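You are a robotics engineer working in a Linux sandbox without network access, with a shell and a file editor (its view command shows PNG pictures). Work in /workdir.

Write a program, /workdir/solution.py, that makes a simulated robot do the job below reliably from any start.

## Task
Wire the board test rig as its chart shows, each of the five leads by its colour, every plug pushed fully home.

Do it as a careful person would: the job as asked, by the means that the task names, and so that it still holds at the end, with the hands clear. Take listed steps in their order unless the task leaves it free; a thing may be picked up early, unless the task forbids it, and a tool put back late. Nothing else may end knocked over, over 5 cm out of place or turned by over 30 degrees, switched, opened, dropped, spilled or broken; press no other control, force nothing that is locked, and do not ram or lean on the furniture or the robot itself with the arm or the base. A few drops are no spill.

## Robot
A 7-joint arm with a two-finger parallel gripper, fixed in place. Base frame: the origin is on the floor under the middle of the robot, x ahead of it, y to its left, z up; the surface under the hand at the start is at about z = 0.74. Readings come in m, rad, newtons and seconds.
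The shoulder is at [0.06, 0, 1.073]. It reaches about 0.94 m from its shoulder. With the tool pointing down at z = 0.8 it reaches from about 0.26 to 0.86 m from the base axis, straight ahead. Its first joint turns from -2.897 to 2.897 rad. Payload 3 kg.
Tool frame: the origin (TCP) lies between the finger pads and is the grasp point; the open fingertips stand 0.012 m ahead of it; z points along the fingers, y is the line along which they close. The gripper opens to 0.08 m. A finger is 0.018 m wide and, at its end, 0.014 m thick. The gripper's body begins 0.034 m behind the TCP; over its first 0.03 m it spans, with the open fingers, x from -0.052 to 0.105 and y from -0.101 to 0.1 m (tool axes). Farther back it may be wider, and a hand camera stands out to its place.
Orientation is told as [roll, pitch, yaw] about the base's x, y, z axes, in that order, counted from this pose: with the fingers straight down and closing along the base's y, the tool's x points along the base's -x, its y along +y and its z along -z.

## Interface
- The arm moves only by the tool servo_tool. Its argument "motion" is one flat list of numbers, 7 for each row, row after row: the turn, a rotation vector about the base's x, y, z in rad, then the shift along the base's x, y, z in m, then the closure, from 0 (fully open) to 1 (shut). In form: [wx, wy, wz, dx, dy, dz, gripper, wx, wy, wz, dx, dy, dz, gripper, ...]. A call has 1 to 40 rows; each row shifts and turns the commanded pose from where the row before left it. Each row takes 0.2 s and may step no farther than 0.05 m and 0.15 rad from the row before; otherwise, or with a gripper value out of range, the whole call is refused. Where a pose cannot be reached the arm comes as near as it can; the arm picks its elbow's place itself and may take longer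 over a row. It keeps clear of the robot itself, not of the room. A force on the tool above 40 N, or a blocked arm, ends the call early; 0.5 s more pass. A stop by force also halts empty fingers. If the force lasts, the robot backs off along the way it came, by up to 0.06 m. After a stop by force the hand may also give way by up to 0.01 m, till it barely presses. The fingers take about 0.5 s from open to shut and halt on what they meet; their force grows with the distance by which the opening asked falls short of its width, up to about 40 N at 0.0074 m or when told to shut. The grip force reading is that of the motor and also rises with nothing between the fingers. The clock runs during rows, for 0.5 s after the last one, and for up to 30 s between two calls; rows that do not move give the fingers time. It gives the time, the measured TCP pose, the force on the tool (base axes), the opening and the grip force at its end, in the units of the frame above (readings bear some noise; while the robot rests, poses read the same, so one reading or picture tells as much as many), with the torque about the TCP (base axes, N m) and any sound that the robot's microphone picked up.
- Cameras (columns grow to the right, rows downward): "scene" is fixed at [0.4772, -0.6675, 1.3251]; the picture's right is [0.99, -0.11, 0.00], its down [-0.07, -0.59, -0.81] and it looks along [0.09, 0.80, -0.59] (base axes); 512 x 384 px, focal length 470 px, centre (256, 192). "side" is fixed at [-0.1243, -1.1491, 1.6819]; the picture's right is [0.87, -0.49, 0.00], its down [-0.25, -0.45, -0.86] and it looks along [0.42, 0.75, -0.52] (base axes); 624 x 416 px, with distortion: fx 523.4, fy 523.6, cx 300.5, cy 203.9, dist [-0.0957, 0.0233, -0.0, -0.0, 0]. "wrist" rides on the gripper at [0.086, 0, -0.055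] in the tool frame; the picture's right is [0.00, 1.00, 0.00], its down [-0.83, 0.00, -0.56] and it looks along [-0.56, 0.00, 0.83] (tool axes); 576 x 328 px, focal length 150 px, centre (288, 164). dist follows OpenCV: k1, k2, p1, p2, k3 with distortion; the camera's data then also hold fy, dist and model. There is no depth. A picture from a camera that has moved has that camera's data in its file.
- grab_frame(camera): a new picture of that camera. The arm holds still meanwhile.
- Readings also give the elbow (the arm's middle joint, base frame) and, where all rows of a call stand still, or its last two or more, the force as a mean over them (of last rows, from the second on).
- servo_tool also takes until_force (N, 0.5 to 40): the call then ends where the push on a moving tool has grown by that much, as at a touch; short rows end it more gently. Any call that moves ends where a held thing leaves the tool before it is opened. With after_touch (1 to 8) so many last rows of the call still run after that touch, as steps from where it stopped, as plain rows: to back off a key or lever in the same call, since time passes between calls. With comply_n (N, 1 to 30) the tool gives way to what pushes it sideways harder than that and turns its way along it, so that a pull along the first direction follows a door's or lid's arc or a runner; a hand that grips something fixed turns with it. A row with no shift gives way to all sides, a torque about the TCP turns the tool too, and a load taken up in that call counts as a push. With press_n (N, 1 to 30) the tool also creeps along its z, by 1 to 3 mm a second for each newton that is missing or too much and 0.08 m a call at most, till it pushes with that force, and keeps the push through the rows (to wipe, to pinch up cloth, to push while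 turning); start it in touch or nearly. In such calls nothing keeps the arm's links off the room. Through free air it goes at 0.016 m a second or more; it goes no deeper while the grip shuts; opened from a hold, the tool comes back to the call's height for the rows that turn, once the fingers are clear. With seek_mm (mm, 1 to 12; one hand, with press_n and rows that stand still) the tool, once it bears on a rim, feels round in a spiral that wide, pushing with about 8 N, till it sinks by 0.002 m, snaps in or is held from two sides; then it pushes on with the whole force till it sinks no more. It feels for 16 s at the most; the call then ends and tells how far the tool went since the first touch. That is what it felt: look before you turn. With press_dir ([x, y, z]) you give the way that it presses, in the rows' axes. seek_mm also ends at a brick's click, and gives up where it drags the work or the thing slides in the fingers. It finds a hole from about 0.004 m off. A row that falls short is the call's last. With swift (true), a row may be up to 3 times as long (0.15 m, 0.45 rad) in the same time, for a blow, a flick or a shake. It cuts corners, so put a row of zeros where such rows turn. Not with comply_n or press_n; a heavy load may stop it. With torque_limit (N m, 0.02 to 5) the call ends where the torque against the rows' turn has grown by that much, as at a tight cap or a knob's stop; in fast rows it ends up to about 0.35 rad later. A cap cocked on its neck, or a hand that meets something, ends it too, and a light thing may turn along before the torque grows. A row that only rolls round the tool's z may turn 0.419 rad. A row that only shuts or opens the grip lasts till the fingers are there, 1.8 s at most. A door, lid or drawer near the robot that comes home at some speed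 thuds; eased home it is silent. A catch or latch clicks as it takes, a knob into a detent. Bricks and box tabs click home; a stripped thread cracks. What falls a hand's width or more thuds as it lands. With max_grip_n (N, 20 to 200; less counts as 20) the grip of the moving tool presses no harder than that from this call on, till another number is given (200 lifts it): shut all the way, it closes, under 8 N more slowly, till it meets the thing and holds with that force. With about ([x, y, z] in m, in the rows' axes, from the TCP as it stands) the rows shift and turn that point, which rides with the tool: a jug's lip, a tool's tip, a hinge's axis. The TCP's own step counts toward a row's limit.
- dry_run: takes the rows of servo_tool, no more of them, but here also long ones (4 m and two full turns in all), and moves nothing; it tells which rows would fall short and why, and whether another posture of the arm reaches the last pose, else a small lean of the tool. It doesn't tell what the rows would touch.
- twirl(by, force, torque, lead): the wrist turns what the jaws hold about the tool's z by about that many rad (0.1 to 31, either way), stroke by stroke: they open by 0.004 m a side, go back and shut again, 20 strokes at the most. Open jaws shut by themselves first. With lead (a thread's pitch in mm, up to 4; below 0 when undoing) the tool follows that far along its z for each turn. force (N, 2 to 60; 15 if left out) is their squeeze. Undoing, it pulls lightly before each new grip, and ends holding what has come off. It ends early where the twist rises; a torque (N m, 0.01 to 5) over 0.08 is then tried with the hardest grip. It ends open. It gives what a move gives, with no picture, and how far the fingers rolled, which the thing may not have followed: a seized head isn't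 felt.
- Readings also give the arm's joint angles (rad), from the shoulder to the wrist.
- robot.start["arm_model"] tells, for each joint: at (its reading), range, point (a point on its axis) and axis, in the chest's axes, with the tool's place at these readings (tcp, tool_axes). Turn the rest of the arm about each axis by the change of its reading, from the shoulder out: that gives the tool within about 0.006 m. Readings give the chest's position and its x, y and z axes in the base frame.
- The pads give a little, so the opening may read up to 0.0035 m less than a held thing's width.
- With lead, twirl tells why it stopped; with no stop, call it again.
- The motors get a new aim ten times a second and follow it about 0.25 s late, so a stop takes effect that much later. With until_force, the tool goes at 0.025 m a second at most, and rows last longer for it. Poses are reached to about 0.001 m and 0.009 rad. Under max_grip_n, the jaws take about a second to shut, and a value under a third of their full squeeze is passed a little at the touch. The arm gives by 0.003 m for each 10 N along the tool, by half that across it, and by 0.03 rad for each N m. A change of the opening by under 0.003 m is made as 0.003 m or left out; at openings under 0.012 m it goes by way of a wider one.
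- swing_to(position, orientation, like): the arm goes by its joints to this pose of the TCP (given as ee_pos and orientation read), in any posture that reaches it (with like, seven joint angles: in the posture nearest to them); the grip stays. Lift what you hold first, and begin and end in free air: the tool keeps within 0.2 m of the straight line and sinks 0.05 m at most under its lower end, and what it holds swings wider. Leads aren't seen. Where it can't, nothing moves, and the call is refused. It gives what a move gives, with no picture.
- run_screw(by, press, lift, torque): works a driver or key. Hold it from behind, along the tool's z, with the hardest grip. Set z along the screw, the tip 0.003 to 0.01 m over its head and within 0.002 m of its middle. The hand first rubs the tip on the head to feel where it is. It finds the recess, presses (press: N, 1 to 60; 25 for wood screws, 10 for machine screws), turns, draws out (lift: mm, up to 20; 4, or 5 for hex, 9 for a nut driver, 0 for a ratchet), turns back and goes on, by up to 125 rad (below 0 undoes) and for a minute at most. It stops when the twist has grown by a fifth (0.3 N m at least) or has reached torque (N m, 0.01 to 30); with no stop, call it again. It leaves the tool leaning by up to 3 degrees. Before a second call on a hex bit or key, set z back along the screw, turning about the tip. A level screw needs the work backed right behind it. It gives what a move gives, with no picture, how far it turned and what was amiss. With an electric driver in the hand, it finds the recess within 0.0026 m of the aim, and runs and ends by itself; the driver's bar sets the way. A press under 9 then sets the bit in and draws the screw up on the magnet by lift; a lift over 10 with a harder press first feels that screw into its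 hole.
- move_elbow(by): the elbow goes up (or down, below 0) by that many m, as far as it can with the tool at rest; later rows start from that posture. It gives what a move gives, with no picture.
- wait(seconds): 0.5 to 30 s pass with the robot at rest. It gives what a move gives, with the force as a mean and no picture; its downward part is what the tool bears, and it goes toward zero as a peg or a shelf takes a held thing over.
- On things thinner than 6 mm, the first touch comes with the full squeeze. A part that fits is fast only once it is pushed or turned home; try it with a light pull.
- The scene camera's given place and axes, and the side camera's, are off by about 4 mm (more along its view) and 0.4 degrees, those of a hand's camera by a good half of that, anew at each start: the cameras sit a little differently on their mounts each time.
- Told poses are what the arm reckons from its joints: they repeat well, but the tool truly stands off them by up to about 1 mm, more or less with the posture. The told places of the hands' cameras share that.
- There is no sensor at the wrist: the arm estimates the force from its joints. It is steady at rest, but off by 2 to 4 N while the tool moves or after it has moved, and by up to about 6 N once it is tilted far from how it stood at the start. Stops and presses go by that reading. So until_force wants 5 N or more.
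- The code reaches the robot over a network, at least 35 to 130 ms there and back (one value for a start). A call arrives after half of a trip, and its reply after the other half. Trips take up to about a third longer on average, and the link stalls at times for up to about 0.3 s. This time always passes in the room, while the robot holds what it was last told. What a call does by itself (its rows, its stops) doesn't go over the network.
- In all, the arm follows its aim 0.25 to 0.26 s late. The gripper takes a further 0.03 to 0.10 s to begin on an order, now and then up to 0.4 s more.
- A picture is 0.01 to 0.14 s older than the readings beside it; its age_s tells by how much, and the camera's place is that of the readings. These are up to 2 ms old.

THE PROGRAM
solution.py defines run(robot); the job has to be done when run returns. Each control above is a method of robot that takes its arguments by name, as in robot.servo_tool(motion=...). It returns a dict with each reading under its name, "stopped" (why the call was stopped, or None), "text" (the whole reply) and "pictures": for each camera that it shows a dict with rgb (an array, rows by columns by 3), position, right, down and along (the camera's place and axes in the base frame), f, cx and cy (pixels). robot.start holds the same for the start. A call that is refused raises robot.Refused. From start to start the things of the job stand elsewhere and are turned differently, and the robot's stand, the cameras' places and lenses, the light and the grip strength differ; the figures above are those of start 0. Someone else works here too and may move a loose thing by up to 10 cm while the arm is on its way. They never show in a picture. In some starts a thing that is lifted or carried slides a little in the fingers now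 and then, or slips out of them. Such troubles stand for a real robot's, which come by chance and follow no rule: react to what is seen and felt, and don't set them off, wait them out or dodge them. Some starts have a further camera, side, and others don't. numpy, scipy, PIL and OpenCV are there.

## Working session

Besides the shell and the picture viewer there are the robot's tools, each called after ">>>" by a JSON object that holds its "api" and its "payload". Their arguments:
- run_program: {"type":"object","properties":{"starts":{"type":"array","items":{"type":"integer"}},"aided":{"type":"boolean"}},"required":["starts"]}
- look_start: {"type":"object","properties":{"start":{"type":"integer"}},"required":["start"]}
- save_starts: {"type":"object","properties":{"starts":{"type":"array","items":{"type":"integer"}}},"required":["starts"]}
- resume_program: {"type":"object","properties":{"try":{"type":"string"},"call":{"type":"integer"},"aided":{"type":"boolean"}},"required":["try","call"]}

Start 0 reads:
clock: 0.0
ee_pos: [0.557, 0.0182, 0.9938]
orientation: [0.0, 0.0, 0.0]
force: [0.0, 0.0, 0.0]
moment: [0.0, 0.0, 0.0]
opening: 0.0801
grip_force: 0.2
joint angles: [0.016, -0.051, 0.019, 2.342, 0.002, 0.848, 0.035]
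elbow: [0.126, 0.003, 1.3929]
chest position: [-0.0003, 0.0001, 1.0731]
chest axes: [[1.0, 0.0004, 0.0], [-0.0004, 1.0, 0.0], [0.0, 0.0, 1.0]]
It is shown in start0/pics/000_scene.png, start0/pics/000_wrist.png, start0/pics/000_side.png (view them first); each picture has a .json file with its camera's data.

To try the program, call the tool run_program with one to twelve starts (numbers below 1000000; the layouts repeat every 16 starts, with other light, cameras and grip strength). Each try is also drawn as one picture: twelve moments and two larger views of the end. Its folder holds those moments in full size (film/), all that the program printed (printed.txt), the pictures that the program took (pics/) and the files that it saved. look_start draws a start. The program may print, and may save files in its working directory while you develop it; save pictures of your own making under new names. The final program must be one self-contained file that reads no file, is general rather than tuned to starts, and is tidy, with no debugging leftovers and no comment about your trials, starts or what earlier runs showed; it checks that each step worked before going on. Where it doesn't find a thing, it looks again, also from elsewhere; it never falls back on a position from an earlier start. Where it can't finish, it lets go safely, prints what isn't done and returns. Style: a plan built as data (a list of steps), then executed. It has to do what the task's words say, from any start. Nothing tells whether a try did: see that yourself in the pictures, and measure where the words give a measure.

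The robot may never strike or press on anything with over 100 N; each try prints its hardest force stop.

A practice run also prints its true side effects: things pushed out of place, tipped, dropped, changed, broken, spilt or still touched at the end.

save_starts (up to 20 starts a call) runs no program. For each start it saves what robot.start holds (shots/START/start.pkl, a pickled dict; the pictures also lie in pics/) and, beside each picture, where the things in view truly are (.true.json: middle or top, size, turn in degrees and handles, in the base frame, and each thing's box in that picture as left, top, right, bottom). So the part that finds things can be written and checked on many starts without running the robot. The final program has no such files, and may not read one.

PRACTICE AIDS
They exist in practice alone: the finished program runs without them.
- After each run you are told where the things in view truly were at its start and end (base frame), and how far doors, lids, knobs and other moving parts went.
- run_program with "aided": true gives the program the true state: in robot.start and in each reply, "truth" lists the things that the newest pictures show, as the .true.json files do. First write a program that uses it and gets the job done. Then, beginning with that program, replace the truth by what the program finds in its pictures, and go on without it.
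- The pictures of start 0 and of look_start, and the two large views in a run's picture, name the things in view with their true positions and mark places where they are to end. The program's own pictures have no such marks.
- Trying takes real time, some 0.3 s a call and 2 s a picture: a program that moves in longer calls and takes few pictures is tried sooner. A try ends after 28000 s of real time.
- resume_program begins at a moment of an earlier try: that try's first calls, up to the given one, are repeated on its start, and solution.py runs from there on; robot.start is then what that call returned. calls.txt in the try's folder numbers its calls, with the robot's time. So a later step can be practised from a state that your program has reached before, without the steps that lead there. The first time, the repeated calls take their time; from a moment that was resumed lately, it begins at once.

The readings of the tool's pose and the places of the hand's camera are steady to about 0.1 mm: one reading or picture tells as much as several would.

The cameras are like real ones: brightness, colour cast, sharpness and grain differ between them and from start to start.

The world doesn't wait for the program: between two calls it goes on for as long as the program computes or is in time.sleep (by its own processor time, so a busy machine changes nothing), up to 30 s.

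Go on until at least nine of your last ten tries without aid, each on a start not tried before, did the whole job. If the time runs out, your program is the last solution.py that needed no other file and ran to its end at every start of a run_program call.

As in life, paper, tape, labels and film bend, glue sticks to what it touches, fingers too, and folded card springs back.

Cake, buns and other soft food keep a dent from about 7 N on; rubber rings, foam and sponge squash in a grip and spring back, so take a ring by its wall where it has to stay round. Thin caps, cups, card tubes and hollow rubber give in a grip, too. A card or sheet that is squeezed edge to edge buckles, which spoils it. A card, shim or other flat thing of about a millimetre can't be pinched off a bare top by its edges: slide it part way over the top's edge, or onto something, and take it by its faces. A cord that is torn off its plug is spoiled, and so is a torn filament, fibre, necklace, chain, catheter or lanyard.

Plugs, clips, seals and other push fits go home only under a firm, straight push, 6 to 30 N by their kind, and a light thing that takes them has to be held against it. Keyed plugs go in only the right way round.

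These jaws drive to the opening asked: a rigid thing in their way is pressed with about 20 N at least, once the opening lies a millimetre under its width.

```bash
cd /workdir; ls -laR . | head -50; cat start0/pics/*.json; nproc; python3 --version; pip list 2>/dev/null
```

```text
.:
total 16
drwxr-xr-x  4 agent agent 4096 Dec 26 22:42 .
drwxr-xr-x 22 root  root  4096 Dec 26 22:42 ..
drwxr-xr-x  2 agent agent 4096 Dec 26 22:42 pics
drwxr-xr-x  3 agent agent 4096 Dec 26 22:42 start0

./pics:
total 8
drwxr-xr-x 2 agent agent 4096 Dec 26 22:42 .
drwxr-xr-x 4 agent agent 4096 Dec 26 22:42 ..

./start0:
total 12
drwxr-xr-x 3 agent agent 4096 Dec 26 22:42 .
drwxr-xr-x 4 agent agent 4096 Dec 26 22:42 ..
drwxr-xr-x 2 agent agent 4096 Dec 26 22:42 pics

./start0/pics:
total 968
drwxr-xr-x 2 agent agent   4096 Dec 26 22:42 .
drwxr-xr-x 3 agent agent   4096 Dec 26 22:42 ..
-rw-r--r-- 1 agent agent    199 Jan  1  1970 000_scene.json
-rw-r--r-- 1 agent agent 324297 Jan  1  1970 000_scene.png
-rw-r--r-- 1 agent agent    274 Jan  1  1970 000_side.json
-rw-r--r-- 1 agent agent 388419 Jan  1  1970 000_side.png
-rw-r--r-- 1 agent agent    195 Jan  1  1970 000_wrist.json
-rw-r--r-- 1 agent agent 251351 Jan  1  1970 000_wrist.png
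{"position": [0.4772, -0.6675, 1.3251], "right": [0.9934, -0.1143, 0.0], "down": [-0.0674, -0.5856, -0.8078], "along": [0.0923, 0.8025, -0.5895], "f": 470.1, "cx": 256.0, "cy": 192.0, "age_s": 0.124}{"position": [-0.1243, -1.1491, 1.6819], "right": [0.8743, -0.4854, 0.0], "down": [-0.2515, -0.4531, -0.8553], "along": [0.4151, 0.7477, -0.5182], "f": 523.4, "cx": 300.5, "cy": 203.9, "fy": 523.6, "dist": [-0.0957, 0.0233, -0.0, -0.0, 0], "model": "radial", "age_s": 0.114}{"position": [0.4714, 0.0177, 1.0486], "right": [-0.0008, 1.0, 0.0009], "down": [0.8268, 0.0001, 0.5625], "along": [0.5625, 0.0013, -0.8268], "f": 150.2, "cx": 288.0, "cy": 164.0, "age_s": 0.132}2
Python 3.13.15
```

View /workdir/start0/pics/000_scene.png

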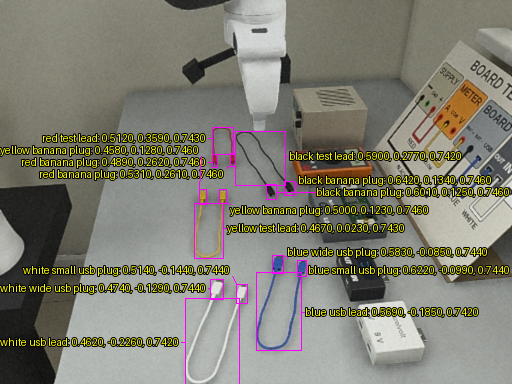

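View /workdir/start0/pics/000_wrist.png

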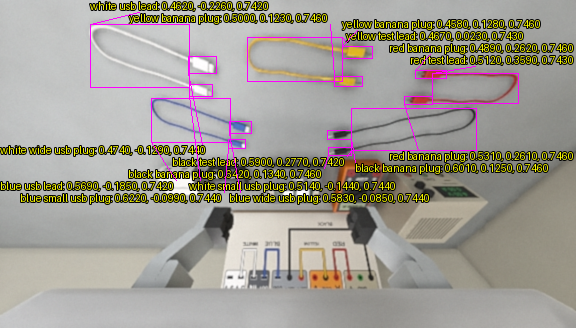

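View /workdir/start0/pics/000_side.png

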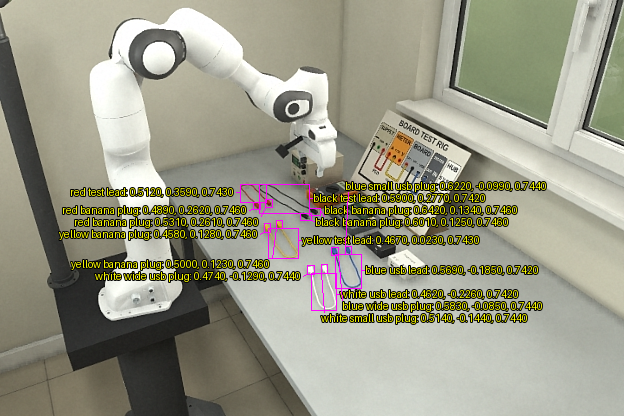

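>>> {"api": "save_starts", "payload": {"starts": [0,1,2,3,4,5,6,7,8,9,10,11,12,13,14,15]}}

```text
shots/0: start.pkl, pics/000_scene.true.json, pics/000_wrist.true.json, pics/000_side.true.json
shots/1: start.pkl, pics/000_scene.true.json, pics/000_wrist.true.json, pics/000_side.true.json
shots/2: start.pkl, pics/000_scene.true.json, pics/000_wrist.true.json, pics/000_side.true.json
shots/3: start.pkl, pics/000_scene.true.json, pics/000_wrist.true.json, pics/000_side.true.json
shots/4: start.pkl, pics/000_scene.true.json, pics/000_wrist.true.json, pics/000_side.true.json
shots/5: start.pkl, pics/000_scene.true.json, pics/000_wrist.true.json, pics/000_side.true.json
shots/6: start.pkl, pics/000_scene.true.json, pics/000_wrist.true.json, pics/000_side.true.json
shots/7: start.pkl, pics/000_scene.true.json, pics/000_wrist.true.json, pics/000_side.true.json
shots/8: start.pkl, pics/000_scene.true.json, pics/000_wrist.true.json, pics/000_side.true.json
shots/9: start.pkl, pics/000_scene.true.json, pics/000_wrist.true.json, pics/000_side.true.json
shots/10: start.pkl, pics/000_scene.true.json, pics/000_wrist.true.json, pics/000_side.true.json
shots/11: start.pkl, pics/000_scene.true.json, pics/000_wrist.true.json, pics/000_side.true.json
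shots/12: start.pkl, pics/000_scene.true.json, pics/000_wrist.true.json, pics/000_side.true.json
shots/13: start.pkl, pics/000_scene.true.json, pics/000_wrist.true.json, pics/000_side.true.json
shots/14: start.pkl, pics/000_scene.true.json, pics/000_wrist.true.json, pics/000_side.true.json
shots/15: start.pkl, pics/000_scene.true.json, pics/000_wrist.true.json, pics/000_side.true.json
```

```bash
cd /workdir; ls -R shots/0; cat shots/0/pics/*.true.json; python3 -c "
import pickle
d=pickle.load(open('shots/0/start.pkl','rb'))
for k,v in d.items():
    if k=='pictures':
        for c,p in v.items(): print(c,{a:(b if a!='rgb' else b.shape) for a,b in p.items()})
    else: print(k,v)
"; python3 -c "import cv2,scipy,numpy,PIL;print(cv2.__version__,scipy.__version__,numpy.__version__,PIL.__version__)"; python3 -c "import matplotlib"; python3 -c "import torch"; python3 -c "import numba"; which gcc g++; free -g
```

```text
shots/0:
pics
start.pkl

shots/0/pics:
000_scene.json
000_scene.png
000_scene.true.json
000_side.json
000_side.png
000_side.true.json
000_wrist.json
000_wrist.png
000_wrist.true.json
{"time_s": 0.0, "things": [{"name": "red test lead", "centre": [0.512, 0.359, 0.743], "corners": [[0.494, 0.419, 0.742], [0.489, 0.285, 0.746], [0.531, 0.284, 0.746], [0.527, 0.421, 0.742]], "top_z": 0.746, "box": [212, 127, 233, 154]}, {"name": "red banana plug", "centre": [0.489, 0.262, 0.746], "size": [0.012, 0.012, 0.05], "yaw": 179.0, "tilt": 90, "foot_top_z": [0.74, 0.752], "box": [212, 154, 217, 167]}, {"name": "red banana plug", "centre": [0.531, 0.261, 0.746], "size": [0.012, 0.012, 0.05], "yaw": 179.0, "tilt": 90, "foot_top_z": [0.74, 0.752], "box": [230, 153, 235, 166]}, {"name": "yellow test lead", "centre": [0.467, 0.023, 0.743], "corners": [[0.445, -0.04, 0.742], [0.474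, -0.047, 0.742], [0.497, 0.1, 0.746], [0.455, 0.105, 0.746]], "top_z": 0.746, "box": [194, 203, 223, 258]}, {"name": "yellow banana plug", "centre": [0.458, 0.128, 0.746], "size": [0.012, 0.012, 0.05], "yaw": -7.0, "tilt": 90, "foot_top_z": [0.74, 0.752], "box": [199, 189, 206, 204]}, {"name": "yellow banana plug", "centre": [0.5, 0.123, 0.746], "size": [0.012, 0.012, 0.05], "yaw": -7.0, "tilt": 90, "foot_top_z": [0.74, 0.752], "box": [219, 189, 226, 203]}, {"name": "black test lead", "centre": [0.59, 0.277, 0.742], "corners": [[0.553, 0.385, 0.742], [0.596, 0.148, 0.746], [0.637, 0.156, 0.746], [0.58, 0.394, 0.742]], "top_z": 0.746, "box": [235, 131, 285, 185]}, {"name": "black banana plug", "centre": [0.601, 0.125, 0.746], "size": [0.012, 0.012, 0.05], "yaw": -168.0, "tilt": 90, "foot_top_z": [0.74, 0.752], "box": [266, 184, 276, 199]}, {"name": "black banana plug", "centre": [0.642, 0.134, 0.746], "size": [0.012, 0.012, 0.05], "yaw": -168.0, "tilt": 90, "foot_top_z": [0.74, 0.752], "box": [284, 181, 294, 195]}, {"name": "white usb lead", "centre": [0.462, -0.226, 0.742], "corners": [[0.428, -0.283, 0.742], [0.456, -0.289, 0.742], [0.508, -0.16, 0.744], [0.467, -0.148, 0.744]], "top_z": 0.744, "box": [185, 298, 239, 384]}, {"name": "white wide usb plug", "centre": [0.474, -0.129, 0.744], "size": [0.016, 0.009, 0.043], "yaw": -20.0, "tilt": 90, "foot_top_z": [0.74, 0.749], "box": [210, 279, 223, 299]}, {"name": "white small usb plug", "centre": [0.514, -0.144, 0.744], "size": [0.013, 0.008, 0.038], "yaw": -20.0, "tilt": 90, "foot_top_z": [0.74, 0.748], "box": [236, 284, 247, 303]}, {"name": "blue usb lead", "centre": [0.569, -0.185, 0.742], "corners": [[0.533, -0.243, 0.742], [0.564, -0.249, 0.742], [0.616, -0.116, 0.744], [0.576, -0.103, 0.744]], "top_z": 0.744, "box":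 [256, 272, 301, 350]}, {"name": "blue wide usb plug", "centre": [0.583, -0.085, 0.744], "size": [0.016, 0.009, 0.043], "yaw": -20.0, "tilt": 90, "foot_top_z": [0.74, 0.749], "box": [272, 255, 283, 273]}, {"name": "blue small usb plug", "centre": [0.622, -0.099, 0.744], "size": [0.013, 0.008, 0.038], "yaw": -20.0, "tilt": 90, "foot_top_z": [0.74, 0.748], "box": [297, 260, 306, 276]}]}{"time_s": 0.0, "things": [{"name": "red test lead", "centre": [0.512, 0.359, 0.743], "corners": [[0.494, 0.419, 0.742], [0.489, 0.285, 0.746], [0.531, 0.284, 0.746], [0.527, 0.421, 0.742]], "top_z": 0.746, "box": [240, 184, 266, 202]}, {"name": "red banana plug", "centre": [0.489, 0.262, 0.746], "size": [0.012, 0.012, 0.05], "yaw": 179.0, "tilt": 90, "foot_top_z": [0.74, 0.752], "box": [253, 202, 260, 209]}, {"name": "red banana plug", "centre": [0.531, 0.261, 0.746], "size": [0.012, 0.012, 0.05], "yaw": 179.0, "tilt": 90, "foot_top_z": [0.74, 0.752], "box": [265, 199, 272, 207]}, {"name": "yellow test lead", "centre": [0.467, 0.023, 0.743], "corners": [[0.445, -0.04, 0.742], [0.474, -0.047, 0.742], [0.497, 0.1, 0.746], [0.455, 0.105, 0.746]], "top_z": 0.746, "box": [268, 228, 298, 258]}, {"name": "yellow banana plug", "centre": [0.458, 0.128, 0.746], "size": [0.012, 0.012, 0.05], "yaw": -7.0, "tilt": 90, "foot_top_z": [0.74, 0.752], "box": [264, 223, 270, 232]}, {"name": "yellow banana plug", "centre": [0.5, 0.123, 0.746], "size": [0.012, 0.012, 0.05], "yaw": -7.0, "tilt": 90, "foot_top_z": [0.74, 0.752], "box": [276, 220, 282, 228]}, {"name": "black test lead", "centre": [0.59, 0.277, 0.742], "corners": [[0.553, 0.385, 0.742], [0.596, 0.148, 0.746], [0.637, 0.156, 0.746], [0.58, 0.394, 0.742]], "top_z": 0.746, "box": [259, 184, 309, 213]}, {"name": "black banana plug", "centre": [0.601, 0.125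, 0.746], "size": [0.012, 0.012, 0.05], "yaw": -168.0, "tilt": 90, "foot_top_z": [0.74, 0.752], "box": [300, 213, 311, 220]}, {"name": "black banana plug", "centre": [0.642, 0.134, 0.746], "size": [0.012, 0.012, 0.05], "yaw": -168.0, "tilt": 90, "foot_top_z": [0.74, 0.752], "box": [309, 208, 320, 215]}, {"name": "white usb lead", "centre": [0.462, -0.226, 0.742], "corners": [[0.428, -0.283, 0.742], [0.456, -0.289, 0.742], [0.508, -0.16, 0.744], [0.467, -0.148, 0.744]], "top_z": 0.744, "box": [311, 273, 336, 310]}, {"name": "white wide usb plug", "centre": [0.474, -0.129, 0.744], "size": [0.016, 0.009, 0.043], "yaw": -20.0, "tilt": 90, "foot_top_z": [0.74, 0.749], "box": [307, 265, 314, 274]}, {"name": "white small usb plug", "centre": [0.514, -0.144, 0.744], "size": [0.013, 0.008, 0.038], "yaw": -20.0, "tilt": 90, "foot_top_z": [0.74, 0.748], "box": [321, 264, 327, 273]}, {"name": "blue usb lead", "centre": [0.569, -0.185, 0.742], "corners": [[0.533, -0.243, 0.742], [0.564, -0.249, 0.742], [0.616, -0.116, 0.744], [0.576, -0.103, 0.744]], "top_z": 0.744, "box": [335, 254, 361, 288]}, {"name": "blue wide usb plug", "centre": [0.583, -0.085, 0.744], "size": [0.016, 0.009, 0.043], "yaw": -20.0, "tilt": 90, "foot_top_z": [0.74, 0.749], "box": [331, 247, 338, 255]}, {"name": "blue small usb plug", "centre": [0.622, -0.099, 0.744], "size": [0.013, 0.008, 0.038], "yaw": -20.0, "tilt": 90, "foot_top_z": [0.74, 0.748], "box": [345, 246, 351, 254]}]}{"time_s": 0.0, "things": [{"name": "red test lead", "centre": [0.512, 0.359, 0.743], "corners": [[0.494, 0.419, 0.742], [0.489, 0.285, 0.746], [0.531, 0.284, 0.746], [0.527, 0.421, 0.742]], "top_z": 0.746, "box": [432, 73, 518, 103]}, {"name": "red banana plug", "centre": [0.489, 0.262, 0.746], "size": [0.012, 0.012, 0.05], "yaw": 179.0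, "tilt": 90, "foot_top_z": [0.74, 0.752], "box": [415, 70, 446, 78]}, {"name": "red banana plug", "centre": [0.531, 0.261, 0.746], "size": [0.012, 0.012, 0.05], "yaw": 179.0, "tilt": 90, "foot_top_z": [0.74, 0.752], "box": [404, 96, 432, 104]}, {"name": "yellow test lead", "centre": [0.467, 0.023, 0.743], "corners": [[0.445, -0.04, 0.742], [0.474, -0.047, 0.742], [0.497, 0.1, 0.746], [0.455, 0.105, 0.746]], "top_z": 0.746, "box": [247, 37, 342, 81]}, {"name": "yellow banana plug", "centre": [0.458, 0.128, 0.746], "size": [0.012, 0.012, 0.05], "yaw": -7.0, "tilt": 90, "foot_top_z": [0.74, 0.752], "box": [342, 46, 372, 58]}, {"name": "yellow banana plug", "centre": [0.5, 0.123, 0.746], "size": [0.012, 0.012, 0.05], "yaw": -7.0, "tilt": 90, "foot_top_z": [0.74, 0.752], "box": [334, 76, 362, 86]}, {"name": "black test lead", "centre": [0.59, 0.277, 0.742], "corners": [[0.553, 0.385, 0.742], [0.596, 0.148, 0.746], [0.637, 0.156, 0.746], [0.58, 0.394, 0.742]], "top_z": 0.746, "box": [351, 108, 476, 150]}, {"name": "black banana plug", "centre": [0.601, 0.125, 0.746], "size": [0.012, 0.012, 0.05], "yaw": -168.0, "tilt": 90, "foot_top_z": [0.74, 0.752], "box": [327, 130, 351, 139]}, {"name": "black banana plug", "centre": [0.642, 0.134, 0.746], "size": [0.012, 0.012, 0.05], "yaw": -168.0, "tilt": 90, "foot_top_z": [0.74, 0.752], "box": [328, 147, 351, 155]}, {"name": "white usb lead", "centre": [0.462, -0.226, 0.742], "corners": [[0.428, -0.283, 0.742], [0.456, -0.289, 0.742], [0.508, -0.16, 0.744], [0.467, -0.148, 0.744]], "top_z": 0.744, "box": [90, 24, 189, 87]}, {"name": "white wide usb plug", "centre": [0.474, -0.129, 0.744], "size": [0.016, 0.009, 0.043], "yaw": -20.0, "tilt": 90, "foot_top_z": [0.74, 0.749], "box": [188, 56, 216, 73]}, {"name": "white small usb plug", "centre":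 [0.514, -0.144, 0.744], "size": [0.013, 0.008, 0.038], "yaw": -20.0, "tilt": 90, "foot_top_z": [0.74, 0.748], "box": [189, 84, 212, 96]}, {"name": "blue usb lead", "centre": [0.569, -0.185, 0.742], "corners": [[0.533, -0.243, 0.742], [0.564, -0.249, 0.742], [0.616, -0.116, 0.744], [0.576, -0.103, 0.744]], "top_z": 0.744, "box": [151, 98, 230, 142]}, {"name": "blue wide usb plug", "centre": [0.583, -0.085, 0.744], "size": [0.016, 0.009, 0.043], "yaw": -20.0, "tilt": 90, "foot_top_z": [0.74, 0.749], "box": [229, 121, 251, 133]}, {"name": "blue small usb plug", "centre": [0.622, -0.099, 0.744], "size": [0.013, 0.008, 0.038], "yaw": -20.0, "tilt": 90, "foot_top_z": [0.74, 0.748], "box": [228, 139, 245, 148]}]}stopped None
text clock: 0.0
ee_pos: [0.557, 0.0182, 0.9938]
orientation: [0.0, 0.0, 0.0]
force: [0.0, 0.0, 0.0]
moment: [0.0, 0.0, 0.0]
opening: 0.0801
grip_force: 0.2
joint angles: [0.016, -0.051, 0.019, 2.342, 0.002, 0.848, 0.035]
elbow: [0.126, 0.003, 1.3929]
chest position: [-0.0003, 0.0001, 1.0731]
chest axes: [[1.0, 0.0004, 0.0], [-0.0004, 1.0, 0.0], [0.0, 0.0, 1.0]]
clock 0.0
ee_pos [0.557, 0.0182, 0.9938]
orientation [0.0, 0.0, 0.0]
force [0.0, 0.0, 0.0]
moment [0.0, 0.0, 0.0]
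opening 0.0801
grip_force 0.2
joint angles [0.016, -0.051, 0.019, 2.342, 0.002, 0.848, 0.035]
elbow [0.126, 0.003, 1.3929]
chest position [-0.0003, 0.0001, 1.0731]
chest axes [[1.0, 0.0004, 0.0], [-0.0004, 1.0, 0.0], [0.0, 0.0, 1.0]]
scene {'position': array([ 0.4772, -0.6675,  1.3251]), 'right': array([ 0.9934, -0.1143,  0.    ]), 'down': array([-0.0674, -0.5856, -0.8078]), 'along': array([ 0.0923,  0.8025, -0.5895]), 'f': 470.1, 'cx': 256.0, 'cy': 192.0, 'age_s': 0.124, 'rgb': (384, 512, 3)}
wrist {'position': array([0.4714, 0.0177, 1.0486]), 'right': array([-8.e-04,  1.e+00,  9.e-04]), 'down': array([8.268e-01, 1.000e-04, 5.625e-01]), 'along': array([ 0.5625,  0.0013, -0.8268]), 'f': 150.2, 'cx': 288.0, 'cy': 164.0, 'age_s': 0.132, 'rgb': (328, 576, 3)}
side {'position': array([-0.1243, -1.1491,  1.6819]), 'right': array([ 0.8743, -0.4854,  0.    ]), 'down': array([-0.2515, -0.4531, -0.8553]), 'along': array([ 0.4151,  0.7477, -0.5182]), 'f': 523.4, 'cx': 300.5, 'cy': 203.9, 'fy': 523.6, 'dist': array([-0.0957,  0.0233, -0.    , -0.    ,  0.    ]), 'model': 'radial', 'age_s': 0.114, 'rgb': (416, 624, 3)}
arm_model {'at': [0.01623, -0.05027, 0.01955, 2.3431, 0.00122, 0.84875, 0.03491], 'range': [[-2.86234, 2.86234], [-1.72788, 1.72788], [-2.86234, 2.86234], [0.10472, 3.03687], [-2.86234, 2.86234], [-0.57596, 3.12414], [-3.64774, 2.07694]], 'point': [[0.06, 0.0, 0.0], [0.06, 0.0, 0.0], [0.0441, -0.0003, 0.3156], [0.1265, 0.0027, 0.3197], [0.469, 0.0148, 0.1278], [0.469, 0.0148, 0.1278], [0.5569, 0.0179, 0.0208]], 'axis': [[0.0, 0.0, 1.0], [-0.0162, 0.9999, 0.0], [-0.0502, -0.0008, 0.9987], [-0.0358, 0.9994, -0.001], [0.75, 0.0262, -0.661], [-0.035, 0.9994, -0.0001], [0.0, -0.0001, -1.0]], 'slides': [False, False, False, False, False, False, False], 'tcp': [0.5569, 0.0179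, -0.0792], 'tool_axes': [[-1.0, -0.0002, 0.0], [-0.0002, 1.0, -0.0001], [0.0, -0.0001, -1.0]]}
4.12.0 1.16.1 2.3.5 12.3.0
               total        used        free      shared  buff/cache   available
Mem:               3           0           3           0           0           3
Swap:              0           0           0Traceback (most recent call last):
  File "<string>", line 1, in <module>
    import matplotlib
ModuleNotFoundError: No module named 'matplotlib'
Traceback (most recent call last):
  File "<string>", line 1, in <module>
    import torch
ModuleNotFoundError: No module named 'torch'
Traceback (most recent call last):
  File "<string>", line 1, in <module>
    import numba
ModuleNotFoundError: No module named 'numba'
which: no gcc in (/usr/local/sbin:/usr/local/bin:/usr/sbin:/usr/bin:/sbin:/bin)
which: no g++ in (/usr/local/sbin:/usr/local/bin:/usr/sbin:/usr/bin:/sbin:/bin)
```

```bash
cd /workdir; mkdir -p v; cat > mont.py <<'E'
import cv2,numpy as np,sys
def mont(ims,cols,out):
    h=max(i.shape[0] for i in ims);w=max(i.shape[1] for i in ims)
    rows=(len(ims)+cols-1)//cols
    M=np.zeros((rows*h,cols*w,3),np.uint8)
    for k,i in enumerate(ims):
        M[k//cols*h:k//cols*h+i.shape[0],k%cols*w:k%cols*w+i.shape[1]]=i
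    cv2.imwrite(out,M)
E
python3 -c "
from mont import *
for cam in ['scene','wrist']:
  for a in (0,8):
    mont([cv2.imread(f'shots/{s}/pics/000_{cam}.png') for s in range(a,a+8)],3 if cam=='wrist' else 4,f'v/{cam}{a}.png')
im=cv2.imread('shots/0/pics/000_scene.png')
cv2.imwrite('v/a.png',cv2.resize(im[20:384,170:512],None,fx=3.5,fy=3.5,interpolation=cv2.INTER_CUBIC))
"
```

```text
(no output)
```

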